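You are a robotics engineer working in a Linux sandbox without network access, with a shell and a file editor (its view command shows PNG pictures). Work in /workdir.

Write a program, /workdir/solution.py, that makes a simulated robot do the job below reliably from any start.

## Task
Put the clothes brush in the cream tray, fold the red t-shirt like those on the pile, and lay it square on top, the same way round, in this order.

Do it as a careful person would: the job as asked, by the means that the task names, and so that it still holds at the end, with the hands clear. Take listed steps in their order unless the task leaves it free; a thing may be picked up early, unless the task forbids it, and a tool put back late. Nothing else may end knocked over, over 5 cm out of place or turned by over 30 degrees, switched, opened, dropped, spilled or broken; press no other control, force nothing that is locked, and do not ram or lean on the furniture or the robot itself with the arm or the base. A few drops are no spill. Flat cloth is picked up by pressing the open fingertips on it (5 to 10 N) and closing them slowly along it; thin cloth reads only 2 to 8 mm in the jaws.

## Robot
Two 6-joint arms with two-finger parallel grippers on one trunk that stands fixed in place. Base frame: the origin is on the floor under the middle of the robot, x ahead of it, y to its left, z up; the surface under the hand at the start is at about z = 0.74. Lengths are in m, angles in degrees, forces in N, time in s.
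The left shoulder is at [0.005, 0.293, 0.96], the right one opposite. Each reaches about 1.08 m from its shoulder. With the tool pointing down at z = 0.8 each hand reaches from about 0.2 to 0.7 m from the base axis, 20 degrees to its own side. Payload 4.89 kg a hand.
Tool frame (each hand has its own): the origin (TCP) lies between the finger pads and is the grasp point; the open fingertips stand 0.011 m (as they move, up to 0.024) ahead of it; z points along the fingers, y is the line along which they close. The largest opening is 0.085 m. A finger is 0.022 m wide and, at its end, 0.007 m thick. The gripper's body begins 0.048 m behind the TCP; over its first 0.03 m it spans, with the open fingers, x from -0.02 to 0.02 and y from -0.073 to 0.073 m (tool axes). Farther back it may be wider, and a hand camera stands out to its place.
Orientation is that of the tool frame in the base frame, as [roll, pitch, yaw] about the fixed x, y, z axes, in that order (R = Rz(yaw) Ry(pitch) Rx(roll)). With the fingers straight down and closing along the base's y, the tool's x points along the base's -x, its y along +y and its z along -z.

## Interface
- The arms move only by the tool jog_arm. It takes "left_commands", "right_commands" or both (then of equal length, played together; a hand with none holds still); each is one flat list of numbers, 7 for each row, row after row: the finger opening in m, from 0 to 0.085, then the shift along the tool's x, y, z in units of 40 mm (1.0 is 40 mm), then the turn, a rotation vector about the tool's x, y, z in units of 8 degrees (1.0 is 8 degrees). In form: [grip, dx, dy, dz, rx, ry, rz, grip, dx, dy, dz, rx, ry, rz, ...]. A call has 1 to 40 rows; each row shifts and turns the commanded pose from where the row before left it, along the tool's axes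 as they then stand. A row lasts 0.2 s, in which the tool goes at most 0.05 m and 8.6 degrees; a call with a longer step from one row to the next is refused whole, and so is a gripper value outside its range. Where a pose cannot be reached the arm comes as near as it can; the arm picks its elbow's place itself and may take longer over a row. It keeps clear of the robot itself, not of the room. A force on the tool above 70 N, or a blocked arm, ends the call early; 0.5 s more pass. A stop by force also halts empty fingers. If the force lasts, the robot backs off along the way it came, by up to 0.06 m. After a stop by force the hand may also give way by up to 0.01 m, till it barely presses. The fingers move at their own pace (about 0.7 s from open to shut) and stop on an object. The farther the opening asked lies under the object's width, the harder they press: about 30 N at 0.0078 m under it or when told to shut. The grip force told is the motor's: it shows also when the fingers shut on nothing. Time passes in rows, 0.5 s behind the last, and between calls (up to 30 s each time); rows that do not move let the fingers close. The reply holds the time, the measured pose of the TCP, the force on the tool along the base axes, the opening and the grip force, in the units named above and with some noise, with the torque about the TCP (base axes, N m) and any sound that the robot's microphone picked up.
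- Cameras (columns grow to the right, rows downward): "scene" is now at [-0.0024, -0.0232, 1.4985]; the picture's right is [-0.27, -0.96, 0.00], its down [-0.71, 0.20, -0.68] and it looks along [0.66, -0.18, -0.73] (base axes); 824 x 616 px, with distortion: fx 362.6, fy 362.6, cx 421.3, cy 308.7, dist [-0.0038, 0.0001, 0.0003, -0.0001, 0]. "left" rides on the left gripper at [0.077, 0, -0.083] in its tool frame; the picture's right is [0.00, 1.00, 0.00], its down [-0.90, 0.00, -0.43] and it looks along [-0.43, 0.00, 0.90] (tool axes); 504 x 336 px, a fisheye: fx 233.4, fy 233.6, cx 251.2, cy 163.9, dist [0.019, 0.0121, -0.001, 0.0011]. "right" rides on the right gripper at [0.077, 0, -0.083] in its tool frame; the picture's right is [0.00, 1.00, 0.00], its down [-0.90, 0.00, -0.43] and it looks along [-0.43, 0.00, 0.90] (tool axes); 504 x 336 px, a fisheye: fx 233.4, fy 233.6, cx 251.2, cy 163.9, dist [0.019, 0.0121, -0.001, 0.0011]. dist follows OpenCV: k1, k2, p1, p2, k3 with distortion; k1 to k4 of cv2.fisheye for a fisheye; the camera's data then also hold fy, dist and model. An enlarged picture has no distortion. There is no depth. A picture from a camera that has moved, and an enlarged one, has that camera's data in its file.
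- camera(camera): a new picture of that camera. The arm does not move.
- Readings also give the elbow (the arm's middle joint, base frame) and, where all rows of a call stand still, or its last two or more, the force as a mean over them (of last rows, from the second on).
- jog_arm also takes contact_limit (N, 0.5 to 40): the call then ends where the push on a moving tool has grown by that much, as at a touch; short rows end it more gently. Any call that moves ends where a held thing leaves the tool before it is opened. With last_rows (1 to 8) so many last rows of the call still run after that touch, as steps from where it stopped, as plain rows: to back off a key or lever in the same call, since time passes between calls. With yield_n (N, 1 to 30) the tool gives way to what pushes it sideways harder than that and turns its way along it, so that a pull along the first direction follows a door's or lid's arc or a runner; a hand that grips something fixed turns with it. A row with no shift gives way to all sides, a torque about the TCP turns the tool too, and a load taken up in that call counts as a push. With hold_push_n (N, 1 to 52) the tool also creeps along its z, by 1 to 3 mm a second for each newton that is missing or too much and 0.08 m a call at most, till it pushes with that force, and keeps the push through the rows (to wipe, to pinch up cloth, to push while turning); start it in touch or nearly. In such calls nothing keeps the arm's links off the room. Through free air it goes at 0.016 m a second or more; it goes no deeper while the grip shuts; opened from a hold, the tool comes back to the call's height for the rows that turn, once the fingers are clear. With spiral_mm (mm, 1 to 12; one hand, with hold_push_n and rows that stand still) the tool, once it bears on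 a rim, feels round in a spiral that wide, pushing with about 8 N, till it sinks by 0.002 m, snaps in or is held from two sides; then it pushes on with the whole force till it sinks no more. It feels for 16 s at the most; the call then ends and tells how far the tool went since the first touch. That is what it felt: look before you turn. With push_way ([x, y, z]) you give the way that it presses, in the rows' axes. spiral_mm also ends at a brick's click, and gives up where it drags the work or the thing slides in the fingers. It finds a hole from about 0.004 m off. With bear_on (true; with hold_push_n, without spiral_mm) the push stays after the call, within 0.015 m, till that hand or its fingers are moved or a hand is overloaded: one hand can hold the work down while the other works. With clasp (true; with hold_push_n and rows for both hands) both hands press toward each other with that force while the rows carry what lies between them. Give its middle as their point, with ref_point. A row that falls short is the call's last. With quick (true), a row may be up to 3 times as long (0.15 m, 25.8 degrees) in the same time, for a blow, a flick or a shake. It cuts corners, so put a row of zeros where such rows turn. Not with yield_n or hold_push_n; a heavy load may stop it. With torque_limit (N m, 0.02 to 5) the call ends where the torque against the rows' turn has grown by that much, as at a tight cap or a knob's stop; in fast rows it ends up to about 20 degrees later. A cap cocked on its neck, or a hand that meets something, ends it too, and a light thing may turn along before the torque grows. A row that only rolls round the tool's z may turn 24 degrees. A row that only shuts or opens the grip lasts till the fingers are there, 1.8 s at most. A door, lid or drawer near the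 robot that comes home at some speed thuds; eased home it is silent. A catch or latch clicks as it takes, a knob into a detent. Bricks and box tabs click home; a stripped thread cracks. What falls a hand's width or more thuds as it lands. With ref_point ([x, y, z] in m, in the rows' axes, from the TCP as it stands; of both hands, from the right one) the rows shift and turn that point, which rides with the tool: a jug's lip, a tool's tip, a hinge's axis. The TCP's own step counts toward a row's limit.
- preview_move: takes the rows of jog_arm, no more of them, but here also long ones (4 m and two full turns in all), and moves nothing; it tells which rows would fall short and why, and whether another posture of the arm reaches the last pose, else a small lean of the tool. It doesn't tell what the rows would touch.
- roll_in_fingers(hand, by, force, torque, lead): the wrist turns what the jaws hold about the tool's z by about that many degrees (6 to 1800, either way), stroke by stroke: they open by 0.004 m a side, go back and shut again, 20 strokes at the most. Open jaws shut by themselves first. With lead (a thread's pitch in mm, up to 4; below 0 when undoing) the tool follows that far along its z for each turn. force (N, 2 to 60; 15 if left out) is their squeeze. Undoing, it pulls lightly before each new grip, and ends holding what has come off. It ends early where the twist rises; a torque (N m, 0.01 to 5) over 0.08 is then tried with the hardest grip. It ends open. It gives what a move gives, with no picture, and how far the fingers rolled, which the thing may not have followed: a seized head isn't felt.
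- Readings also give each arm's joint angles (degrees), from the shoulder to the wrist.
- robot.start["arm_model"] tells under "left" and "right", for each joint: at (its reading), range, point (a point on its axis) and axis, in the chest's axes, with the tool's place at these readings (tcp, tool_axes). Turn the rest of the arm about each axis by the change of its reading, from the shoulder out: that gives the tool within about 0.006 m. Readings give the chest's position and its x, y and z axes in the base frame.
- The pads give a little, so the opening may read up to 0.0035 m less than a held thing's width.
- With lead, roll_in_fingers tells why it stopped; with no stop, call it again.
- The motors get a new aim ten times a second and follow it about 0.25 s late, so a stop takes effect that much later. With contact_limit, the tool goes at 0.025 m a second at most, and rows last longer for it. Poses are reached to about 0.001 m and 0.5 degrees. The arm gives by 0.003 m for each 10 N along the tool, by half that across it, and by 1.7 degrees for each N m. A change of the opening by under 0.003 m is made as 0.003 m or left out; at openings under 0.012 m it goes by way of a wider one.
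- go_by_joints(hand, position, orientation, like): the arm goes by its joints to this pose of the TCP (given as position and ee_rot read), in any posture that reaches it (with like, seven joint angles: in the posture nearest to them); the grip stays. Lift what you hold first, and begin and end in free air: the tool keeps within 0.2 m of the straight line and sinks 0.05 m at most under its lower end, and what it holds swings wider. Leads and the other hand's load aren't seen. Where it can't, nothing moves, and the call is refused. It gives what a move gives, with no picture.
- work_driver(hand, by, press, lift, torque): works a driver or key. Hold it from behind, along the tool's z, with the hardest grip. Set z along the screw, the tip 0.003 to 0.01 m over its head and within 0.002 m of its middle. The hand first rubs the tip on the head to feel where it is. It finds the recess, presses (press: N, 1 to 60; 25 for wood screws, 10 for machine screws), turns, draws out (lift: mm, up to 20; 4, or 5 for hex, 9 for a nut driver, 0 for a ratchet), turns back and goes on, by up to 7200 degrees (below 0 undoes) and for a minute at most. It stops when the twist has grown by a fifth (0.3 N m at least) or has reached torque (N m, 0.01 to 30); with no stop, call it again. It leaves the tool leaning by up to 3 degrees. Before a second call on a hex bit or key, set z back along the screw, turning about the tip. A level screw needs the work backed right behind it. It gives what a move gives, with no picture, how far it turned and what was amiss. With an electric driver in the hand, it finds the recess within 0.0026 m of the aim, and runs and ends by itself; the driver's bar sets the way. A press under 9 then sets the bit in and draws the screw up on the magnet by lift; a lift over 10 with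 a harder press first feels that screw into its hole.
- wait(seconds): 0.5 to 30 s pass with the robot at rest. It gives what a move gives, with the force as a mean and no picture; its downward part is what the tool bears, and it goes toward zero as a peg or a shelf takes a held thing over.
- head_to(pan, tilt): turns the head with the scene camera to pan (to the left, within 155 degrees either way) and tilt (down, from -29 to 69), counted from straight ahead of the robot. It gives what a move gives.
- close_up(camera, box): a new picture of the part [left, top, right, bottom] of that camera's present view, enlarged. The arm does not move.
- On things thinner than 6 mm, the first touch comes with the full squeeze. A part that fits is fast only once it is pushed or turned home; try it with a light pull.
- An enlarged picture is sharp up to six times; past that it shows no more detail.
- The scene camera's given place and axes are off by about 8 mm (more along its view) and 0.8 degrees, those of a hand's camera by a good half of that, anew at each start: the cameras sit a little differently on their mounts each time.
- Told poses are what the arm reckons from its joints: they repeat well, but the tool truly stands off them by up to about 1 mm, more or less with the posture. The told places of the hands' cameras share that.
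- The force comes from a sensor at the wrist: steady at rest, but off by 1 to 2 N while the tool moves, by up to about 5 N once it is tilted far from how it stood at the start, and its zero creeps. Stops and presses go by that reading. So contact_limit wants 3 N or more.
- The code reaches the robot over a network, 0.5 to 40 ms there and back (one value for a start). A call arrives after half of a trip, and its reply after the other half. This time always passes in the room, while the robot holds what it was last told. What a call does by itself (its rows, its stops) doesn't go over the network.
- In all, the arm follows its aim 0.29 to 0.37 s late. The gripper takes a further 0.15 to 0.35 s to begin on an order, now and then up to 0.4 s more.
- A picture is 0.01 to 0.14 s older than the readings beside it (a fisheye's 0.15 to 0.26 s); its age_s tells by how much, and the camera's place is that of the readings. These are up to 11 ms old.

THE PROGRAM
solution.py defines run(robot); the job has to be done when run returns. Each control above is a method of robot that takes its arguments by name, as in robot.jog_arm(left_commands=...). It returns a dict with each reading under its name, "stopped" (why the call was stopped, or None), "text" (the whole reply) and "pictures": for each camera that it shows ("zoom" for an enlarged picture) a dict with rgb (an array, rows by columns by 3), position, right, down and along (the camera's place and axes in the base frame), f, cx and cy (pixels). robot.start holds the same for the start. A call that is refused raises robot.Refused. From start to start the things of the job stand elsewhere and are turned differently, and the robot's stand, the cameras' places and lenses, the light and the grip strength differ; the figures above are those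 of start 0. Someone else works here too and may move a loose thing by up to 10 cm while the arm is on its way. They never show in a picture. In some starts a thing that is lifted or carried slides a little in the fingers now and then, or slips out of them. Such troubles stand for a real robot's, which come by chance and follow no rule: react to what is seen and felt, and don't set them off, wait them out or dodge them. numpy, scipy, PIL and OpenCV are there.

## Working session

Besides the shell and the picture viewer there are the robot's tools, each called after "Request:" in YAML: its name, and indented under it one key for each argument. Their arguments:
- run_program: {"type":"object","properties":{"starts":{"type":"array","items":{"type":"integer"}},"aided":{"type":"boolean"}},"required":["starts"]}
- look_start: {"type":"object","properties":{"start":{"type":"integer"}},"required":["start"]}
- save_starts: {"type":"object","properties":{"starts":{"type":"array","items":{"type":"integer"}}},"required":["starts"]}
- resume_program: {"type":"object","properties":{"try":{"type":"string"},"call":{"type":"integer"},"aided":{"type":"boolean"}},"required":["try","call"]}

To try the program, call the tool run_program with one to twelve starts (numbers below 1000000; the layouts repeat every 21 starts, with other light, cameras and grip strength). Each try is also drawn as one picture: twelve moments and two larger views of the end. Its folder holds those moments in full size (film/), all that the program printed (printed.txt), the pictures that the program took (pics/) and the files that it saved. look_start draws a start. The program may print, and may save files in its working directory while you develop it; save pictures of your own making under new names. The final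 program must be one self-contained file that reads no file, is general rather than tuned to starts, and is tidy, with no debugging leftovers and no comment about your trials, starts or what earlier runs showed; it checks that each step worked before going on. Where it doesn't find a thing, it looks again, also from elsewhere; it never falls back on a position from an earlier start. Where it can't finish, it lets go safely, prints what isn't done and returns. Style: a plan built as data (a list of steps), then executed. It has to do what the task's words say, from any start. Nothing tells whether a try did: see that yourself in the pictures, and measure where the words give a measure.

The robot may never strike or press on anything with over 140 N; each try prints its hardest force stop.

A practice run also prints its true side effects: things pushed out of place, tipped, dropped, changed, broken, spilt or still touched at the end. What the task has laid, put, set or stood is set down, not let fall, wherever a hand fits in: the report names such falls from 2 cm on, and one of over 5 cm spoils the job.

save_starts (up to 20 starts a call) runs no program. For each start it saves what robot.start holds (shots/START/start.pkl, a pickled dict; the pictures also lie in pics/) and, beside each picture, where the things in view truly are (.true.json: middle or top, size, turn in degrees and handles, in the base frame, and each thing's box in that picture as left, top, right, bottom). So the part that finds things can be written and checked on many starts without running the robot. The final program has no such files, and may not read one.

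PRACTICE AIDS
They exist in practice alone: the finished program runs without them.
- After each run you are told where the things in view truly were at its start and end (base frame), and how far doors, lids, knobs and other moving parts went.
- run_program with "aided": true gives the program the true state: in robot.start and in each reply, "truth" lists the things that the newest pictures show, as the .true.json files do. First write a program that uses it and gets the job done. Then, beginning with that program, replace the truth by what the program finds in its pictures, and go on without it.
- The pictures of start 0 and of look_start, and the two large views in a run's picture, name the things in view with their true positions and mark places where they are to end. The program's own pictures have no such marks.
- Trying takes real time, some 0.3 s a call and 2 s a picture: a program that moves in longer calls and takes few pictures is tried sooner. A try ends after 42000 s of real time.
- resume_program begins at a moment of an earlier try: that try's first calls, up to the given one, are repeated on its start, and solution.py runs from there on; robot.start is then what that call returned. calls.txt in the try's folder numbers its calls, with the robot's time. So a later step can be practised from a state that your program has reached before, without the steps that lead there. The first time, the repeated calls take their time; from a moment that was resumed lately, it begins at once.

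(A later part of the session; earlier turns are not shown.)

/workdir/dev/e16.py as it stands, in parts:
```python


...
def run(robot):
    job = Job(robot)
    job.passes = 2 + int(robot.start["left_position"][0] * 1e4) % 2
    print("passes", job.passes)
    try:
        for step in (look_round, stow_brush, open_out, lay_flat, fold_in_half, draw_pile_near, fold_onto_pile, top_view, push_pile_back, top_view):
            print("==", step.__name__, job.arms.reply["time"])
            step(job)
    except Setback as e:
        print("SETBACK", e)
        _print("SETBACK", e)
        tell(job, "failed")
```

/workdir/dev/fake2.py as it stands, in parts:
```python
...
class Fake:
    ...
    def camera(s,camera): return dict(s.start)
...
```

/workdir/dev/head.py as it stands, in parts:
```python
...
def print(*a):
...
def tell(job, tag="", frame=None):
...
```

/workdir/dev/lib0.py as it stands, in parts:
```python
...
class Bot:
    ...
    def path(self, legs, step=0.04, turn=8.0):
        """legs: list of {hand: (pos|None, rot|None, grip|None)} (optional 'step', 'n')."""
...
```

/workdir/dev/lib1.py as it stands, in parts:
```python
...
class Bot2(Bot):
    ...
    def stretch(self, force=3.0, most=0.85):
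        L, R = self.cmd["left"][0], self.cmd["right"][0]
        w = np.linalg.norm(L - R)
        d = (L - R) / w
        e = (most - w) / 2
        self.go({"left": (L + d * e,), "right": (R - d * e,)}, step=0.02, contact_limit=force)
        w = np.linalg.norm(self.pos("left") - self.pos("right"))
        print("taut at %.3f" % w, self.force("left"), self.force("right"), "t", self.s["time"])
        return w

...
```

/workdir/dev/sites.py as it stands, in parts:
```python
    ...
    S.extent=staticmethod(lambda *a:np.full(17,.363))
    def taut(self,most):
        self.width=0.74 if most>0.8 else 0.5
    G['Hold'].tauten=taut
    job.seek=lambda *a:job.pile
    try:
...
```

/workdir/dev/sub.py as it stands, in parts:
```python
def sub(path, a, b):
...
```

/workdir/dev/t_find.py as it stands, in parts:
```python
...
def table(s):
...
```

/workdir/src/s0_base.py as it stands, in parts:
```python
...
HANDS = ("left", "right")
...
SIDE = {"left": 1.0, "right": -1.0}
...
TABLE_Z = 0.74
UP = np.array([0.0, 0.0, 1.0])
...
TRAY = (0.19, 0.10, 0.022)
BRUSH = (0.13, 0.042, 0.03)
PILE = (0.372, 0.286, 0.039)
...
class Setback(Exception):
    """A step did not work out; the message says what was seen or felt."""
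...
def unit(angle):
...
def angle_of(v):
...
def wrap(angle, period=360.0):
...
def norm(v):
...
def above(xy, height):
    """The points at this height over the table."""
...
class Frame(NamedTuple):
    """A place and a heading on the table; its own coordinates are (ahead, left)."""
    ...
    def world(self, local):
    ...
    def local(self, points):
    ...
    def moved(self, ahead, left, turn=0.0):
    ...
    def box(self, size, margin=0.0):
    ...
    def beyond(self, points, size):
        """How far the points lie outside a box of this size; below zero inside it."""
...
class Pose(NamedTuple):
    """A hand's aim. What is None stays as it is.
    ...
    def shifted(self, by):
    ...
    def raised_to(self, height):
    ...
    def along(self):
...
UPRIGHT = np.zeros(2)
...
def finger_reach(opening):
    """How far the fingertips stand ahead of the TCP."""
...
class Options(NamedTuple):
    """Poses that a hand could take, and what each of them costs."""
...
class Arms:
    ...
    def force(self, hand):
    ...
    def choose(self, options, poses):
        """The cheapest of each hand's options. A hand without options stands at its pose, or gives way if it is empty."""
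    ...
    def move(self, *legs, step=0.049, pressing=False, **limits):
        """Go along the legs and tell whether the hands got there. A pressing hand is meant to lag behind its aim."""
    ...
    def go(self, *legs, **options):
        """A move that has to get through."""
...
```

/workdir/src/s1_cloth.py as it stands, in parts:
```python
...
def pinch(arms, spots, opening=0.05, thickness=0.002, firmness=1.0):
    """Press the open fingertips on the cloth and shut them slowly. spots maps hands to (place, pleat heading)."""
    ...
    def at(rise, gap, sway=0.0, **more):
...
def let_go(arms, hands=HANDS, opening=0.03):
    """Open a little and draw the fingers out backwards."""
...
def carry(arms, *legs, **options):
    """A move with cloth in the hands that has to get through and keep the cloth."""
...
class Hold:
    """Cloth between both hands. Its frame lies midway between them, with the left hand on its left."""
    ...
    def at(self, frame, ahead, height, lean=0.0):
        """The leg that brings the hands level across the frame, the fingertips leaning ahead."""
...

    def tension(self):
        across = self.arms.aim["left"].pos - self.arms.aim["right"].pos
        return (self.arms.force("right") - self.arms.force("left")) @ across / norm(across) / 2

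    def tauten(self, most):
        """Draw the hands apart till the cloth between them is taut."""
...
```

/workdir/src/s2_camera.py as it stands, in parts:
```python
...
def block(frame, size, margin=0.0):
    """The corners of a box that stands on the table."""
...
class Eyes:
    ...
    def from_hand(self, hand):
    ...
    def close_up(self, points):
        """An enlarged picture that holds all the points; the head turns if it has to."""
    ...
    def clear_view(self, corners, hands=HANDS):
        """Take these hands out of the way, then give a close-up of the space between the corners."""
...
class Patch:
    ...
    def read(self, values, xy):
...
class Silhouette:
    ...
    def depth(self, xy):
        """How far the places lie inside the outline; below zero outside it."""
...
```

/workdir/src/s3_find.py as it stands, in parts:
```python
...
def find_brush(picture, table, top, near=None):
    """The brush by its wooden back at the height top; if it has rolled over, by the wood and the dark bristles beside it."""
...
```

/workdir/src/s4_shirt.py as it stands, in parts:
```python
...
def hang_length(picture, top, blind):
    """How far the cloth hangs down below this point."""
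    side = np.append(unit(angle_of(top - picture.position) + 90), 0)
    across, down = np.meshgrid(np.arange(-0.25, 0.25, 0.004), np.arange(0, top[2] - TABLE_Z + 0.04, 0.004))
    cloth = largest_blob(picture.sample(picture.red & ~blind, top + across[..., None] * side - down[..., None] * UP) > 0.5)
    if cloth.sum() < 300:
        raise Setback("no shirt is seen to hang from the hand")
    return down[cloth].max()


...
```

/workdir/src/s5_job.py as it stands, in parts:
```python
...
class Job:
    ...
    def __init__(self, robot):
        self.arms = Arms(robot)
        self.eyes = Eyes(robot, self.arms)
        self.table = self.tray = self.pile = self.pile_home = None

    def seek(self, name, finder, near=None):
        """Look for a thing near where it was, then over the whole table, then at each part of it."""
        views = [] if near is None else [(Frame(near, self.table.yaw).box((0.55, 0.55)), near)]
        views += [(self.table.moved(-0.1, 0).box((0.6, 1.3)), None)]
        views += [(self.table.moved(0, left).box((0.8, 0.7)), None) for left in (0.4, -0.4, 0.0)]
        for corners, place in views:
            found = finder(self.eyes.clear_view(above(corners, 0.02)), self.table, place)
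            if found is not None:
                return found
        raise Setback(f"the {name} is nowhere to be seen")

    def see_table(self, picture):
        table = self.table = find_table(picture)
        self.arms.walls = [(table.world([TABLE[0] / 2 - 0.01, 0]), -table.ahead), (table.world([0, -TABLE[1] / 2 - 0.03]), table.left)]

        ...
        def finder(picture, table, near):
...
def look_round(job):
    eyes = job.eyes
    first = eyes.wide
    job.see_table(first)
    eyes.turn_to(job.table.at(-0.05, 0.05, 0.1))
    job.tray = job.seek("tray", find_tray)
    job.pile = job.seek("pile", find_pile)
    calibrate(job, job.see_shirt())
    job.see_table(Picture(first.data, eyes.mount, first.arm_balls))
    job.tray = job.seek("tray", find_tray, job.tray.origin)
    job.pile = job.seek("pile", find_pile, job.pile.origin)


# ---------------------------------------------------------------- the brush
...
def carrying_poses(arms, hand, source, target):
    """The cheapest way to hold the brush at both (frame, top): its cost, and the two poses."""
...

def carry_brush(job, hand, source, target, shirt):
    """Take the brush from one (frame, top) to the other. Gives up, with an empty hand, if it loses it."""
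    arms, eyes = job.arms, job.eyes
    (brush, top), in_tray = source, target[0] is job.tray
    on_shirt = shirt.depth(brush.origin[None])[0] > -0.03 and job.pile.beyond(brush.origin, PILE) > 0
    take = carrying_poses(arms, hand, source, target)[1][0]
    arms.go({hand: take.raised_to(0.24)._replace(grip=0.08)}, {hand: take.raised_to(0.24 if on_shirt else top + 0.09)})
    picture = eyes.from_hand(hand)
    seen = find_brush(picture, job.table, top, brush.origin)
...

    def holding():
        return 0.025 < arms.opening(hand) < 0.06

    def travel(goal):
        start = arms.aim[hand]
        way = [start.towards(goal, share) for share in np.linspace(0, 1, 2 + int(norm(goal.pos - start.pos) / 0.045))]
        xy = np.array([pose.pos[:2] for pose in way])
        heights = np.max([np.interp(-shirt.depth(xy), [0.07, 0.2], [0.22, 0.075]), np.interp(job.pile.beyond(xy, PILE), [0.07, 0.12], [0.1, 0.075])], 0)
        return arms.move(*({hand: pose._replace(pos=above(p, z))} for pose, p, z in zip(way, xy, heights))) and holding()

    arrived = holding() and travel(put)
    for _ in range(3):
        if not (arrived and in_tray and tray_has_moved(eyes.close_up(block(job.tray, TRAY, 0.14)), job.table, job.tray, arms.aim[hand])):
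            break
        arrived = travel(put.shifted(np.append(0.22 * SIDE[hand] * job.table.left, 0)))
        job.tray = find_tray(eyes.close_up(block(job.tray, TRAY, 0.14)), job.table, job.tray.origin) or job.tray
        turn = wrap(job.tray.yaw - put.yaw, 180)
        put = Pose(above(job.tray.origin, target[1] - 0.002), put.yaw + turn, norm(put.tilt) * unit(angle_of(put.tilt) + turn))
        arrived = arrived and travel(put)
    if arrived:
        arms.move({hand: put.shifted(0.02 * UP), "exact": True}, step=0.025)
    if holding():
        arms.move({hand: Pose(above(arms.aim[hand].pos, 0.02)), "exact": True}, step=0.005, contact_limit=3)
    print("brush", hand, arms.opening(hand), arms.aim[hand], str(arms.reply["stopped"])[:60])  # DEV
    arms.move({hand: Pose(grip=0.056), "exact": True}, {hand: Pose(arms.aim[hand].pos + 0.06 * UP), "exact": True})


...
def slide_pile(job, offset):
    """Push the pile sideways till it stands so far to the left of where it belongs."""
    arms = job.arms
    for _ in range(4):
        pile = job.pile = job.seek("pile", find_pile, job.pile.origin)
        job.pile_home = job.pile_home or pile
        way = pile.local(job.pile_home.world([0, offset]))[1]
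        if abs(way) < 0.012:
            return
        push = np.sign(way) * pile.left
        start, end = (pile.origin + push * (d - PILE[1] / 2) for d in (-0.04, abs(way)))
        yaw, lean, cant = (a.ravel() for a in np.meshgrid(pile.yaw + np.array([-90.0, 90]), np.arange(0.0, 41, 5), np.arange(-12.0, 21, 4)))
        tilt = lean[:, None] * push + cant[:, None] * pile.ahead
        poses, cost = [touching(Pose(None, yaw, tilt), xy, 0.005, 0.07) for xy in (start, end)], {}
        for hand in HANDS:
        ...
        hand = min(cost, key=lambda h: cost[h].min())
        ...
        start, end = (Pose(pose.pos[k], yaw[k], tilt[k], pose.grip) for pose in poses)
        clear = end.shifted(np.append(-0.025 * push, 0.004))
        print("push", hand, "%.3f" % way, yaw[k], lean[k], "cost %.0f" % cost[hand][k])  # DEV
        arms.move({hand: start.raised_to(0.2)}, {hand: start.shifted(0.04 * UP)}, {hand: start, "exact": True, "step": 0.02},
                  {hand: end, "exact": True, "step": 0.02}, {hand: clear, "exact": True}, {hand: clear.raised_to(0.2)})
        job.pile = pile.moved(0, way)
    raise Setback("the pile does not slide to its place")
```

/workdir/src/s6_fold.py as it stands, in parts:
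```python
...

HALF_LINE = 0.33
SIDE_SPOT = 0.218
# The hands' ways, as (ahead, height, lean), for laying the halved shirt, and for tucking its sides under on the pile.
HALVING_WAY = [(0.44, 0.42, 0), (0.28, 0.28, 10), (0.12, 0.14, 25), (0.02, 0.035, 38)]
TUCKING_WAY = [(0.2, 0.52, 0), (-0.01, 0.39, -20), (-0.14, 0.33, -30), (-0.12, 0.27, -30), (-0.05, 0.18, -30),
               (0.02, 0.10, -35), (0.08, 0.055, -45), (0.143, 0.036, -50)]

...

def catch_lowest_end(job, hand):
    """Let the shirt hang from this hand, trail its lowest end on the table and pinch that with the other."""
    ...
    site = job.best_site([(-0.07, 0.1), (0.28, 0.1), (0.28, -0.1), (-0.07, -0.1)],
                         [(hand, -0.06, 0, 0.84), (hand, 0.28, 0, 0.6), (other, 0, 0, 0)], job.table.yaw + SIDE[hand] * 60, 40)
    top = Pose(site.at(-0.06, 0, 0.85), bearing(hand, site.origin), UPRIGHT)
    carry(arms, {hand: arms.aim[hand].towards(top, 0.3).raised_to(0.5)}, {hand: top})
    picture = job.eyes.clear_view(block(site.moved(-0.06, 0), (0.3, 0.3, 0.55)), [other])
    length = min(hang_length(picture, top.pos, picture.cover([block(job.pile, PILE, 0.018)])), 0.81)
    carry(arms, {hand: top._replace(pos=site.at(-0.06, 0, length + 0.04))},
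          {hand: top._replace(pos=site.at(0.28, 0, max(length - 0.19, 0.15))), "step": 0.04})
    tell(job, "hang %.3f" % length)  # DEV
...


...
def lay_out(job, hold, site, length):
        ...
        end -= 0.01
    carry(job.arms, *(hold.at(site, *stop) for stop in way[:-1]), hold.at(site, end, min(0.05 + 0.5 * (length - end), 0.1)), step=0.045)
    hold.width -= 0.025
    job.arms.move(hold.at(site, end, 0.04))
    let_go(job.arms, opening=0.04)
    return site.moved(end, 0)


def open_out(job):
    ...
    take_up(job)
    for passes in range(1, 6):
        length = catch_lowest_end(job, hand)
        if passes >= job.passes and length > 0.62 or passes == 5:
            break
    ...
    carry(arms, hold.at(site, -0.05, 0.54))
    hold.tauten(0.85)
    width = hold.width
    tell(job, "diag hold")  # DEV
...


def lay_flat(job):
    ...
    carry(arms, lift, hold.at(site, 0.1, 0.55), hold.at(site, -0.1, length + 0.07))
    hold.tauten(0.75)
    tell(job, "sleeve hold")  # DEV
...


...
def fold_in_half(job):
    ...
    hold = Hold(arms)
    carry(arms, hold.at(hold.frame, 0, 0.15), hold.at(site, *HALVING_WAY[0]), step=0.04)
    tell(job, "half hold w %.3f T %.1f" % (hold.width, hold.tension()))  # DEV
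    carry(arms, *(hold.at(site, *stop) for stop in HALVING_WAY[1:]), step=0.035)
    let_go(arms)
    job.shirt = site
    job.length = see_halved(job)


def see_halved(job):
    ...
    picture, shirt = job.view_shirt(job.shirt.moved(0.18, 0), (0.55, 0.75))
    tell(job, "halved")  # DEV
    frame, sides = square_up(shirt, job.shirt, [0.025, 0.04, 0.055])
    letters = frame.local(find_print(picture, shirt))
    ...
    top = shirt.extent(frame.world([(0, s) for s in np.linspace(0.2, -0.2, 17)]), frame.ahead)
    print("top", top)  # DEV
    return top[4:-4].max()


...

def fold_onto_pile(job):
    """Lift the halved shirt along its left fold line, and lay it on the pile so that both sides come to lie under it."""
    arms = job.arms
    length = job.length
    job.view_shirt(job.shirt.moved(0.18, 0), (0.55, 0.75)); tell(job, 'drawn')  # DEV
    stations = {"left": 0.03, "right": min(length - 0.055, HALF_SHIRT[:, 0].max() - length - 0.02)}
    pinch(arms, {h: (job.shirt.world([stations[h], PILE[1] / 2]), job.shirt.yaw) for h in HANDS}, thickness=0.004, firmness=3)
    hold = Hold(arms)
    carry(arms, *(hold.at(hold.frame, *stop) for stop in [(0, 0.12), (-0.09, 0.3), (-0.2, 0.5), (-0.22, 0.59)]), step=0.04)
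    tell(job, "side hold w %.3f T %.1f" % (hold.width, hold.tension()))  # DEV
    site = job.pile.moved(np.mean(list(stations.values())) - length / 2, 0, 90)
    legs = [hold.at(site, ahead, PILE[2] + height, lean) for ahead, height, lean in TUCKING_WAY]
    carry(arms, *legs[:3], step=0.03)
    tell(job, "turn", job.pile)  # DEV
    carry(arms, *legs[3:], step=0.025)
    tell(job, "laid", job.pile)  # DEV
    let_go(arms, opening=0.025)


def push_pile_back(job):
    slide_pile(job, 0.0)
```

```bash
cd /workdir && python3 - <<'E'
import sys; sys.path.insert(0,'dev')
from sub import sub
f='src/s5_job.py'
s=open(f).read()
a=s.index('    def seek(self'); b=s.index('    def see_table')
s=s[:a]+'''    def views(self, near):
        """Pictures for a search: round a place, of the whole table, of each part of it, and from the hands."""
        if near is not None:
            yield self.eyes.clear_view(above(Frame(near, self.table.yaw).box((0.55, 0.55)), 0.02)), near
        for ahead, left, size in ((-0.1, 0, (0.6, 1.3)), (0, 0.4, (0.8, 0.7)), (0, -0.4, (0.8, 0.7)), (0, 0, (0.8, 0.7))):
            yield self.eyes.clear_view(above(self.table.moved(ahead, left).box(size), 0.02)), None
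        for hand in HANDS:
            self.arms.move({hand: Pose(self.table.at(-0.05, 0.25 * SIDE[hand], 0.4), self.table.yaw, UPRIGHT, 0.085)})
            yield self.eyes.from_hand(hand), None

    def seek(self, name, finder, near=None, **details):
        for picture, place in self.views(near):
            found = finder(picture, self.table, place, **details)
            if found is not None:
                return found
        raise Setback(f"the {name} is nowhere to be seen")

    def see_pile(self):
        self.pile = self.seek("pile", find_pile, self.pile and self.pile.origin, top=self.pile_top)
        return self.pile

'''+s[b:]
a=s.index('def carry_brush'); b=s.index('    def holding():')
s=s[:a]+'''def grip_brush(job, hand, source, target, shirt):
    """Look at the brush from close by, and shut the fingers on it."""
    arms, eyes, (brush, top) = job.arms, job.eyes, source
    on_shirt = shirt.depth(brush.origin[None])[0] > -0.03 and job.pile.beyond(brush.origin, PILE) > 0
    take = carrying_poses(arms, hand, source, target)[1][0]
    view = take.shifted(-(0.2 if on_shirt else 0.09) * take.along / -take.along[2])._replace(grip=0.08)
    arms.go({hand: view.raised_to(0.24)}, {hand: view})
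    picture = eyes.from_hand(hand)
    seen = find_brush(picture, job.table, top, brush.origin)
    if seen is None:
        return
    if on_shirt:
        eyes_at = np.array([eyes.wide.position, picture.position])
        rays = above([brush.origin, seen.origin], top) - eyes_at
        point = eyes_at[1] + rays[1] * np.linalg.lstsq(rays.T * [1, -1], eyes_at[1] - eyes_at[0], rcond=None)[0][1]
        seen, top = Frame(point[:2], seen.yaw), float(np.clip(point[2] - TABLE_Z, top, 0.18))
    take = carrying_poses(arms, hand, (seen, top), target)[1][0]
    if abs(job.tray.beyond(seen.world([(0, s) for s in np.linspace(-0.05, 0.05, 21)]), TRAY)).min() < 0.008:
        take = take.raised_to(TRAY[2] + 0.002 + finger_reach(BRUSH[1]))
    print("grip", hand, seen, "top %.3f" % top, take.pos, on_shirt)  # DEV
    arms.go({hand: take.shifted(0.04 * UP)})
    if not arms.move({hand: take, "exact": True}, contact_limit=10):
        arms.move({hand: arms.aim[hand].shifted(0.004 * UP), "exact": True})
    arms.move({hand: Pose(grip=0.02), "exact": True})


def carry_brush(job, hand, source, target, shirt):
    """Take the brush from one (frame, top) to the other. Gives up, with an empty hand, if it loses it."""
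    arms, eyes, in_tray = job.arms, job.eyes, target[0] is job.tray
    grip_brush(job, hand, source, target, shirt)
    take = arms.aim[hand]
    turns = wrap(target[0].yaw - take.yaw, 180) + np.array([-180.0, 0, 180])
    options = Options(above(np.tile(target[0].origin, (3, 1)), target[1]), take.yaw + turns,
                      norm(take.tilt) * unit(angle_of(take.tilt) + turns), 0.2 * abs(turns))
    put = arms.choose({hand: options}, arms.aim)[hand]

'''+s[b:]
open(f,'w').write(s)
sub(f,'self.table = self.tray = self.pile = self.pile_home = None\n','self.table = self.tray = self.pile = self.pile_home = None\n        self.pile_top = PILE[2]\n')
sub(f,'''    job.pile = job.seek("pile", find_pile)\n''','''    job.see_pile()\n''')
sub(f,'''    job.pile = job.seek("pile", find_pile, job.pile.origin)\n\n''','''    job.see_pile()\n\n''')
sub(f,'''[0.22, 0.075]), np.interp(job.pile.beyond(xy, PILE), [0.07, 0.12], [0.1, 0.075])], 0)''','''[0.22, 0.085]), np.interp(job.pile.beyond(xy, PILE), [0.07, 0.12], [0.1, 0.085])], 0)''')
sub(f,'put.shifted(0.02 * UP), "exact": True}, step=0.025)','put.shifted(0.03 * UP), "exact": True}, step=0.025)')
sub(f,'target[1] - 0.002), put.yaw','target[1]), put.yaw')
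sub(f,'''        job.tray = job.seek("tray", find_tray, job.tray.origin)
        if job''','''        job.tray = job.seek("tray", find_tray, job.tray.origin, others=[block(brush, BRUSH, 0.003)])
        if job''')
sub(f,'''        pile = job.pile = job.seek("pile", find_pile, job.pile.origin)
        job.pile_home = job.pile_home or pile
        way = pile.local(job.pile_home.world([0, offset]))[1]
        if abs(way) < 0.012:
            return
        push = np.sign(way) * pile.left
        start, end = (pile.origin + push * (d - PILE[1] / 2) for d in (-0.04, abs(way)))
''','''        pile = job.see_pile()
        job.pile_home = job.pile_home or pile
        drift, way = pile.local(job.pile_home.world([0, offset]))
        if abs(way) < 0.015:
            return
        push, goal = np.sign(way) * pile.left, pile.moved(np.clip(drift, -0.2 * abs(way), 0.2 * abs(way)), way)
        start, end = pile.origin - push * (PILE[1] / 2 + 0.04), goal.origin - push * PILE[1] / 2
''')
sub(f,'''        clear = end.shifted(np.append(-0.025 * push, 0.004))
''','')
sub(f,'''                  {hand: end, "exact": True, "step": 0.02}, {hand: clear, "exact": True}, {hand: clear.raised_to(0.2)})
        job.pile = pile.moved(0, way)
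''','''                  {hand: end, "exact": True, "step": 0.02})
        clear = arms.aim[hand].shifted(np.append(-0.025 * push, 0.004))
        arms.move({hand: clear, "exact": True}, {hand: clear.raised_to(0.2)})
        job.pile = goal
''')

f='src/s1_cloth.py'
sub(f,'''    def tension(self):
        across = self.arms.aim["left"].pos - self.arms.aim["right"].pos
        return (self.arms.force("right") - self.arms.force("left")) @ across / norm(across) / 2

    def tauten(self, most):''','''    def tension(self):  # DEV
        across = self.arms.aim["left"].pos - self.arms.aim["right"].pos  # DEV
        return (self.arms.force("right") - self.arms.force("left")) @ across / norm(across) / 2  # DEV
  # DEV
    def lay(self, frame, way, step, opening):
        """Go along a way of (ahead, height, lean), slacken the cloth and let it go."""
        legs = [self.at(frame, *stop) for stop in way]
        self.width *= 0.965
        carry(self.arms, *legs, self.at(frame, *way[-1]), step=step)
        let_go(self.arms, opening=opening)

    def tauten(self, most, force):''')
sub(f,'contact_limit=3)\n        self.width = Hold(arms).width - 0.012','contact_limit=force)\n        self.width = Hold(arms).width')

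f='src/s4_shirt.py'
sub(f,'''    across, down = np.meshgrid(np.arange(-0.25, 0.25, 0.004),''','''    across, down = np.meshgrid(np.arange(-0.2, 0.2, 0.004),''')

f='src/s6_fold.py'
sub(f,'HALF_LINE = 0.33','HALF_LINE = 0.31')
sub(f,'[(0.44, 0.42, 0), (0.28, 0.28, 10),','[(0.46, 0.43, 0), (0.28, 0.28, 10),')
sub(f,'''(-0.14, 0.33, -30), (-0.12, 0.27, -30), (-0.05, 0.18, -30),
               (0.02''','''(-0.16, 0.335, -30), (-0.16, 0.16, -30), (-0.05, 0.16, -30),
               (0.02''')
sub(f,'''[(hand, -0.06, 0, 0.84), (hand, 0.28, 0, 0.6)''','''[(hand, -0.06, 0, 0.84), (hand, 0.31, 0, 0.6)''')
sub(f,'''    picture = job.eyes.clear_view(block(site.moved(-0.06, 0), (0.3, 0.3, 0.55)), [other])
''','''    arms.go({other: arms.aim[other].raised_to(0.25)}, arms.choose({other: watching_options(top.pos, job.table.yaw + SIDE[hand] * 110)}, arms.aim))
    picture = job.eyes.from_hand(other)
''')
sub(f,'site.at(0.28, 0, max(length - 0.19, 0.15))','site.at(0.31, 0, max(length - 0.17, 0.15))')
sub(f,'''def catch_lowest_end(job, hand):''','''def watching_options(xy, heading):
    """Poses from which a hand's camera looks nearly level, and about this way, at the space over a place."""
    turn, distance, lean = (a.ravel() for a in np.meshgrid(np.arange(-90.0, 91, 10), [0.28, 0.36], [40.0, 50]))
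    way = unit(heading + turn)
    return Options(above(xy[:2] - distance[:, None] * way, 0.22), heading + turn, lean[:, None] * way, 0.5 * abs(turn) - 100 * distance - 0.3 * lean)


def catch_lowest_end(job, hand):''')
sub(f,'''        if passes >= job.passes and length > 0.62 or passes == 5:''','''        if length > 0.74 - 0.02 * passes or passes == 4:''')
sub(f,'range(1, 6)','range(1, 5)')
sub(f,'''    carry(job.arms, *(hold.at(site, *stop) for stop in way[:-1]), hold.at(site, end, min(0.05 + 0.5 * (length - end), 0.1)), step=0.045)
    hold.width -= 0.025
    job.arms.move(hold.at(site, end, 0.04))
    let_go(job.arms, opening=0.04)
''','''    hold.lay(site, way[:-1] + [(end, min(0.05 + 0.5 * (length - end), 0.1)), (end, 0.04)], 0.045, 0.04)
''')
sub(f,'hold.tauten(0.85)\n','hold.tauten(0.85, 3)\n    hold.width -= 0.012\n')
sub(f,'hold.tauten(0.75)','hold.tauten(0.75, 3)')
sub(f,'''    carry(arms, hold.at(hold.frame, 0, 0.15), hold.at(site, *HALVING_WAY[0]), step=0.04)
''','''    hold.width += 0.025
    carry(arms, hold.at(hold.frame, 0, 0.15), hold.at(site, *HALVING_WAY[0]), step=0.04)
    hold.tauten(hold.width + 0.05, 5)
''')
sub(f,'''    carry(arms, *(hold.at(site, *stop) for stop in HALVING_WAY[1:]), step=0.035)
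    let_go(arms)
''','''    hold.lay(site, HALVING_WAY[1:], 0.028, 0.03)
''')
sub(f,'''    tell(job, "halved")  # DEV\n''','')
sub(f,'''    print("top", top)  # DEV\n''','''    print("top", top[::2].tolist()), tell(job, "halved", frame)  # DEV\n''')
s=open(f).read()
a=s.index('def fold_onto_pile'); b=s.index('def push_pile_back')
s=s[:a]+'''def fold_onto_pile(job):
    """Lift the halved shirt along its left fold line, and lay it on the pile so that both sides come to lie under it."""
    arms = job.arms
    length = job.length
    stations = {"left": 0.025, "right": min(length - 0.055, 0.652 - length)}
    pinch(arms, {h: (job.shirt.world([stations[h], PILE[1] / 2]), job.shirt.yaw) for h in HANDS}, thickness=0.004, firmness=3)
    hold = Hold(arms)
    carry(arms, hold.at(hold.frame, 0, 0.1))
    hold.tauten(hold.width + 0.03, 5)
    carry(arms, *(hold.at(hold.frame, *stop) for stop in [(-0.09, 0.3), (-0.2, 0.5), (-0.22, 0.57)]), step=0.04)
    tell(job, "side hold w %.3f T %.1f" % (hold.width, hold.tension()), job.shirt)  # DEV
    site = job.pile.moved(np.mean(list(stations.values())) - length / 2, 0, 90)
    way = [(ahead, PILE[2] + height, lean) for ahead, height, lean in TUCKING_WAY]
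    carry(arms, *(hold.at(site, *stop) for stop in way), step=0.03)  # DEV
    arms.robot.close_up(camera="left", box=[0, 0, 360, 336]), arms.robot.camera(camera="right"), tell(job, "first", job.pile)  # DEV
    carry(arms, *(hold.at(site, a, z + 0.04, n) for a, z, n in [(0.05, 0.17, -30), (-0.05, 0.28, -30), (-0.03, 0.45, -20), (0.05, 0.53, 0)]), step=0.045)  # DEV
    hold.lay(site, way, 0.03, 0.025)
    job.pile_top = PILE[2] + 0.024


'''+s[b:]
open(f,'w').write(s)
sub('dev/sites.py','def taut(self,most):\n        self.width=0.74 if most>0.8 else 0.5','def taut(self,most,f):\n        self.width=0.75 if most>0.8 else 0.5 if most>0.7 else most-0.02')
sub('dev/e16.py','''    job.passes = 2 + int(robot.start["left_position"][0] * 1e4) % 2
    print("passes", job.passes)
''','')
sub('dev/e16.py','push_pile_back, top_view)','push_pile_back)')
E
sh dev/mk2.sh dev/e16.py; sed -i 's/job.seek=lambda \*a:job.pile/job.seek=lambda *a,**k:job.pile/' dev/sites.py; python3 dev/sites.py 3 4 5 6 9 11 12 17 2>&1 | cut -c1-260
```

```text
3 t 146 site 6|hang|site 12|hang|site 52|diag|diag|site 26|sleeve|flat|site 166|half|halved|push right 0.140 82.5 30.0 cost 4|side|first|push right -0.140 -97.5 30.0 cost 4 {}
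4 t 149 site 12|hang|site 14|hang|site 48|diag|diag|site 48|sleeve|flat|site 60|half|halved|push right 0.330 89.5 20.0 cost 17|side|first|push right -0.330 -90.5 5.0 cost 32 {}
5 t 129 site 10|hang|site 1|hang|site 23|diag|diag|site 12|sleeve|flat|site 41|half|halved|side|first {}
6 t 142 site 28|hang|site 19|hang|site 243|diag|diag|site 129|sleeve|flat|site 262|half|halved|push right 0.080 82.5 30.0 cost 4|side|first|push right -0.080 -97.5 30.0 cost 4 {}
9 t 147 site 10|hang|site 8|hang|site 17|diag|diag|site 29|sleeve|flat|site 43|half|halved|push right 0.180 72.5 5.0 cost 28|side|first|push right -0.180 -107.5 5.0 cost 30 {}
11 t 152 site 20|hang|site 13|hang|site 182|diag|diag|site 164|sleeve|flat|site 202|half|halved|push right 0.260 -66.5 0.0 cost 80|side|first|!!{'arms': 1}|push right -0.260 113.5 30.0 cost 4 {'arms': 1}
12 t 138 site 63|hang|site 1|hang|site 130|diag|diag|site 80|sleeve|flat|site 356|half|halved|side|first {}
17 t 134 site 80|hang|site 8|hang|site 186|diag|diag|site 145|sleeve|flat|site 339|half|halved|side|first {}
```

```bash
cd /workdir && ls && wc -l src/*.py && cat dev/e16.py && cat dev/head.py && cat dev/mk2.sh && cat dev/lg.sh
```

```text
__pycache__
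data
dev
pics
runs
shots
solution.py
src
start0
  371 src/s0_base.py
  104 src/s1_cloth.py
  178 src/s2_camera.py
  123 src/s3_find.py
   86 src/s4_shirt.py
  289 src/s5_job.py
  211 src/s6_fold.py
 1362 total


def top_view(job):
    pile = job.pile
    job.arms.move({"right": job.arms.aim["right"].raised_to(0.25)}, {"right": Pose(pile.at(0.05, 0, 0.36), pile.yaw, -20 * pile.ahead, 0.085)})
    job.arms.robot.close_up(camera="right", box=[90, 0, 414, 270])
    job.eyes.clear_view(block(pile, PILE, 0.08))
    T = job.arms.robot.camera(camera="scene").get("truth", [])
    for t in T:
        if t["name"] == "folded red t-shirt" and t["centre"][2] > 0.76:
            pile = Frame(np.array(t["centre"][:2]), t["yaw"] + 90)
            print("true pile", pile, "mine", job.pile)
    tell(job, "end", pile)


def run(robot):
    job = Job(robot)
    try:
        for step in (look_round, stow_brush, open_out, lay_flat, fold_in_half, draw_pile_near, fold_onto_pile, top_view, push_pile_back):
            print("==", step.__name__, job.arms.reply["time"])
            step(job)
    except Setback as e:
        print("SETBACK", e)
        _print("SETBACK", e)
        tell(job, "failed")


import time as _time
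_print = print
_T0 = _time.time()
np.set_printoptions(legacy="1.25", precision=3, suppress=True)


def print(*a):
    with open("log.txt", "a") as f:
        _print(*a, file=f)


def truth(s, name):
    for t in s.get("truth", []):
        if t["name"] == name:
            return t


def show(arms, tag=""):
    s = arms.reply
    print(tag, "t", s["time"], "real %.0f" % (_time.time() - _T0), *[f"| {h[0]} {np.round(s[h+'_position'],3).tolist()} y{arms.aim[h].yaw:.0f} t{np.round(arms.aim[h].tilt).tolist()} F{s[h+'_wrist_force']} o{s[h+'_opening']} g{s[h+'_grasp_force']}" for h in HANDS])


_move = Arms.move


def _logged(self, *legs, **kw):
    ok = _move(self, *legs, **kw)
    if not ok and "contact_limit" not in kw:
        print("STOPPED", self.reply["time"], str(self.reply["stopped"])[:120], [l[:200] for l in self.reply["text"].split("\n") if "row" in l])
    return ok


Arms.move = _logged


def tell(job, tag="", frame=None):
    t = truth(job.arms.robot.camera(camera="scene"), "red t-shirt")
    show(job.arms, tag)
    if t:
        P = np.array(t["own_corners"] + [t["neck"]])
        if frame is not None:
            P = np.c_[frame.local(P), P[:, 2] - TABLE_Z]
        print("     truth", P.round(3).tolist(), t["lies_open"], t["top_z"], frame.local(t["corners"]).round(3).tolist() if frame is not None else "")
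#!/bin/bash
# usage: dev/mk2.sh driver.py  -> solution.py = src/s0 + dev head + rest of src + driver
cd /workdir; cat src/s0_base.py dev/head.py src/s[1-9]_*.py "$@" > solution.py; python3 -m py_compile solution.py
#!/bin/bash
# short log: dev/lg.sh run start [from-step]
sed -n "/${3:-.}/,\$p" /workdir/runs/$1_start$2/log.txt | grep -v "box (" | grep -v "   tip " | sed -E 's/([0-9]\.[0-9]{4})[0-9]+/\1/g; s/Frame\(origin=array//g; s/ real [0-9]+//; s/, /,/g; s/ y-?[0-9]+ t\[[^]]*\]//g' | cut -c1-${W:-260}
```

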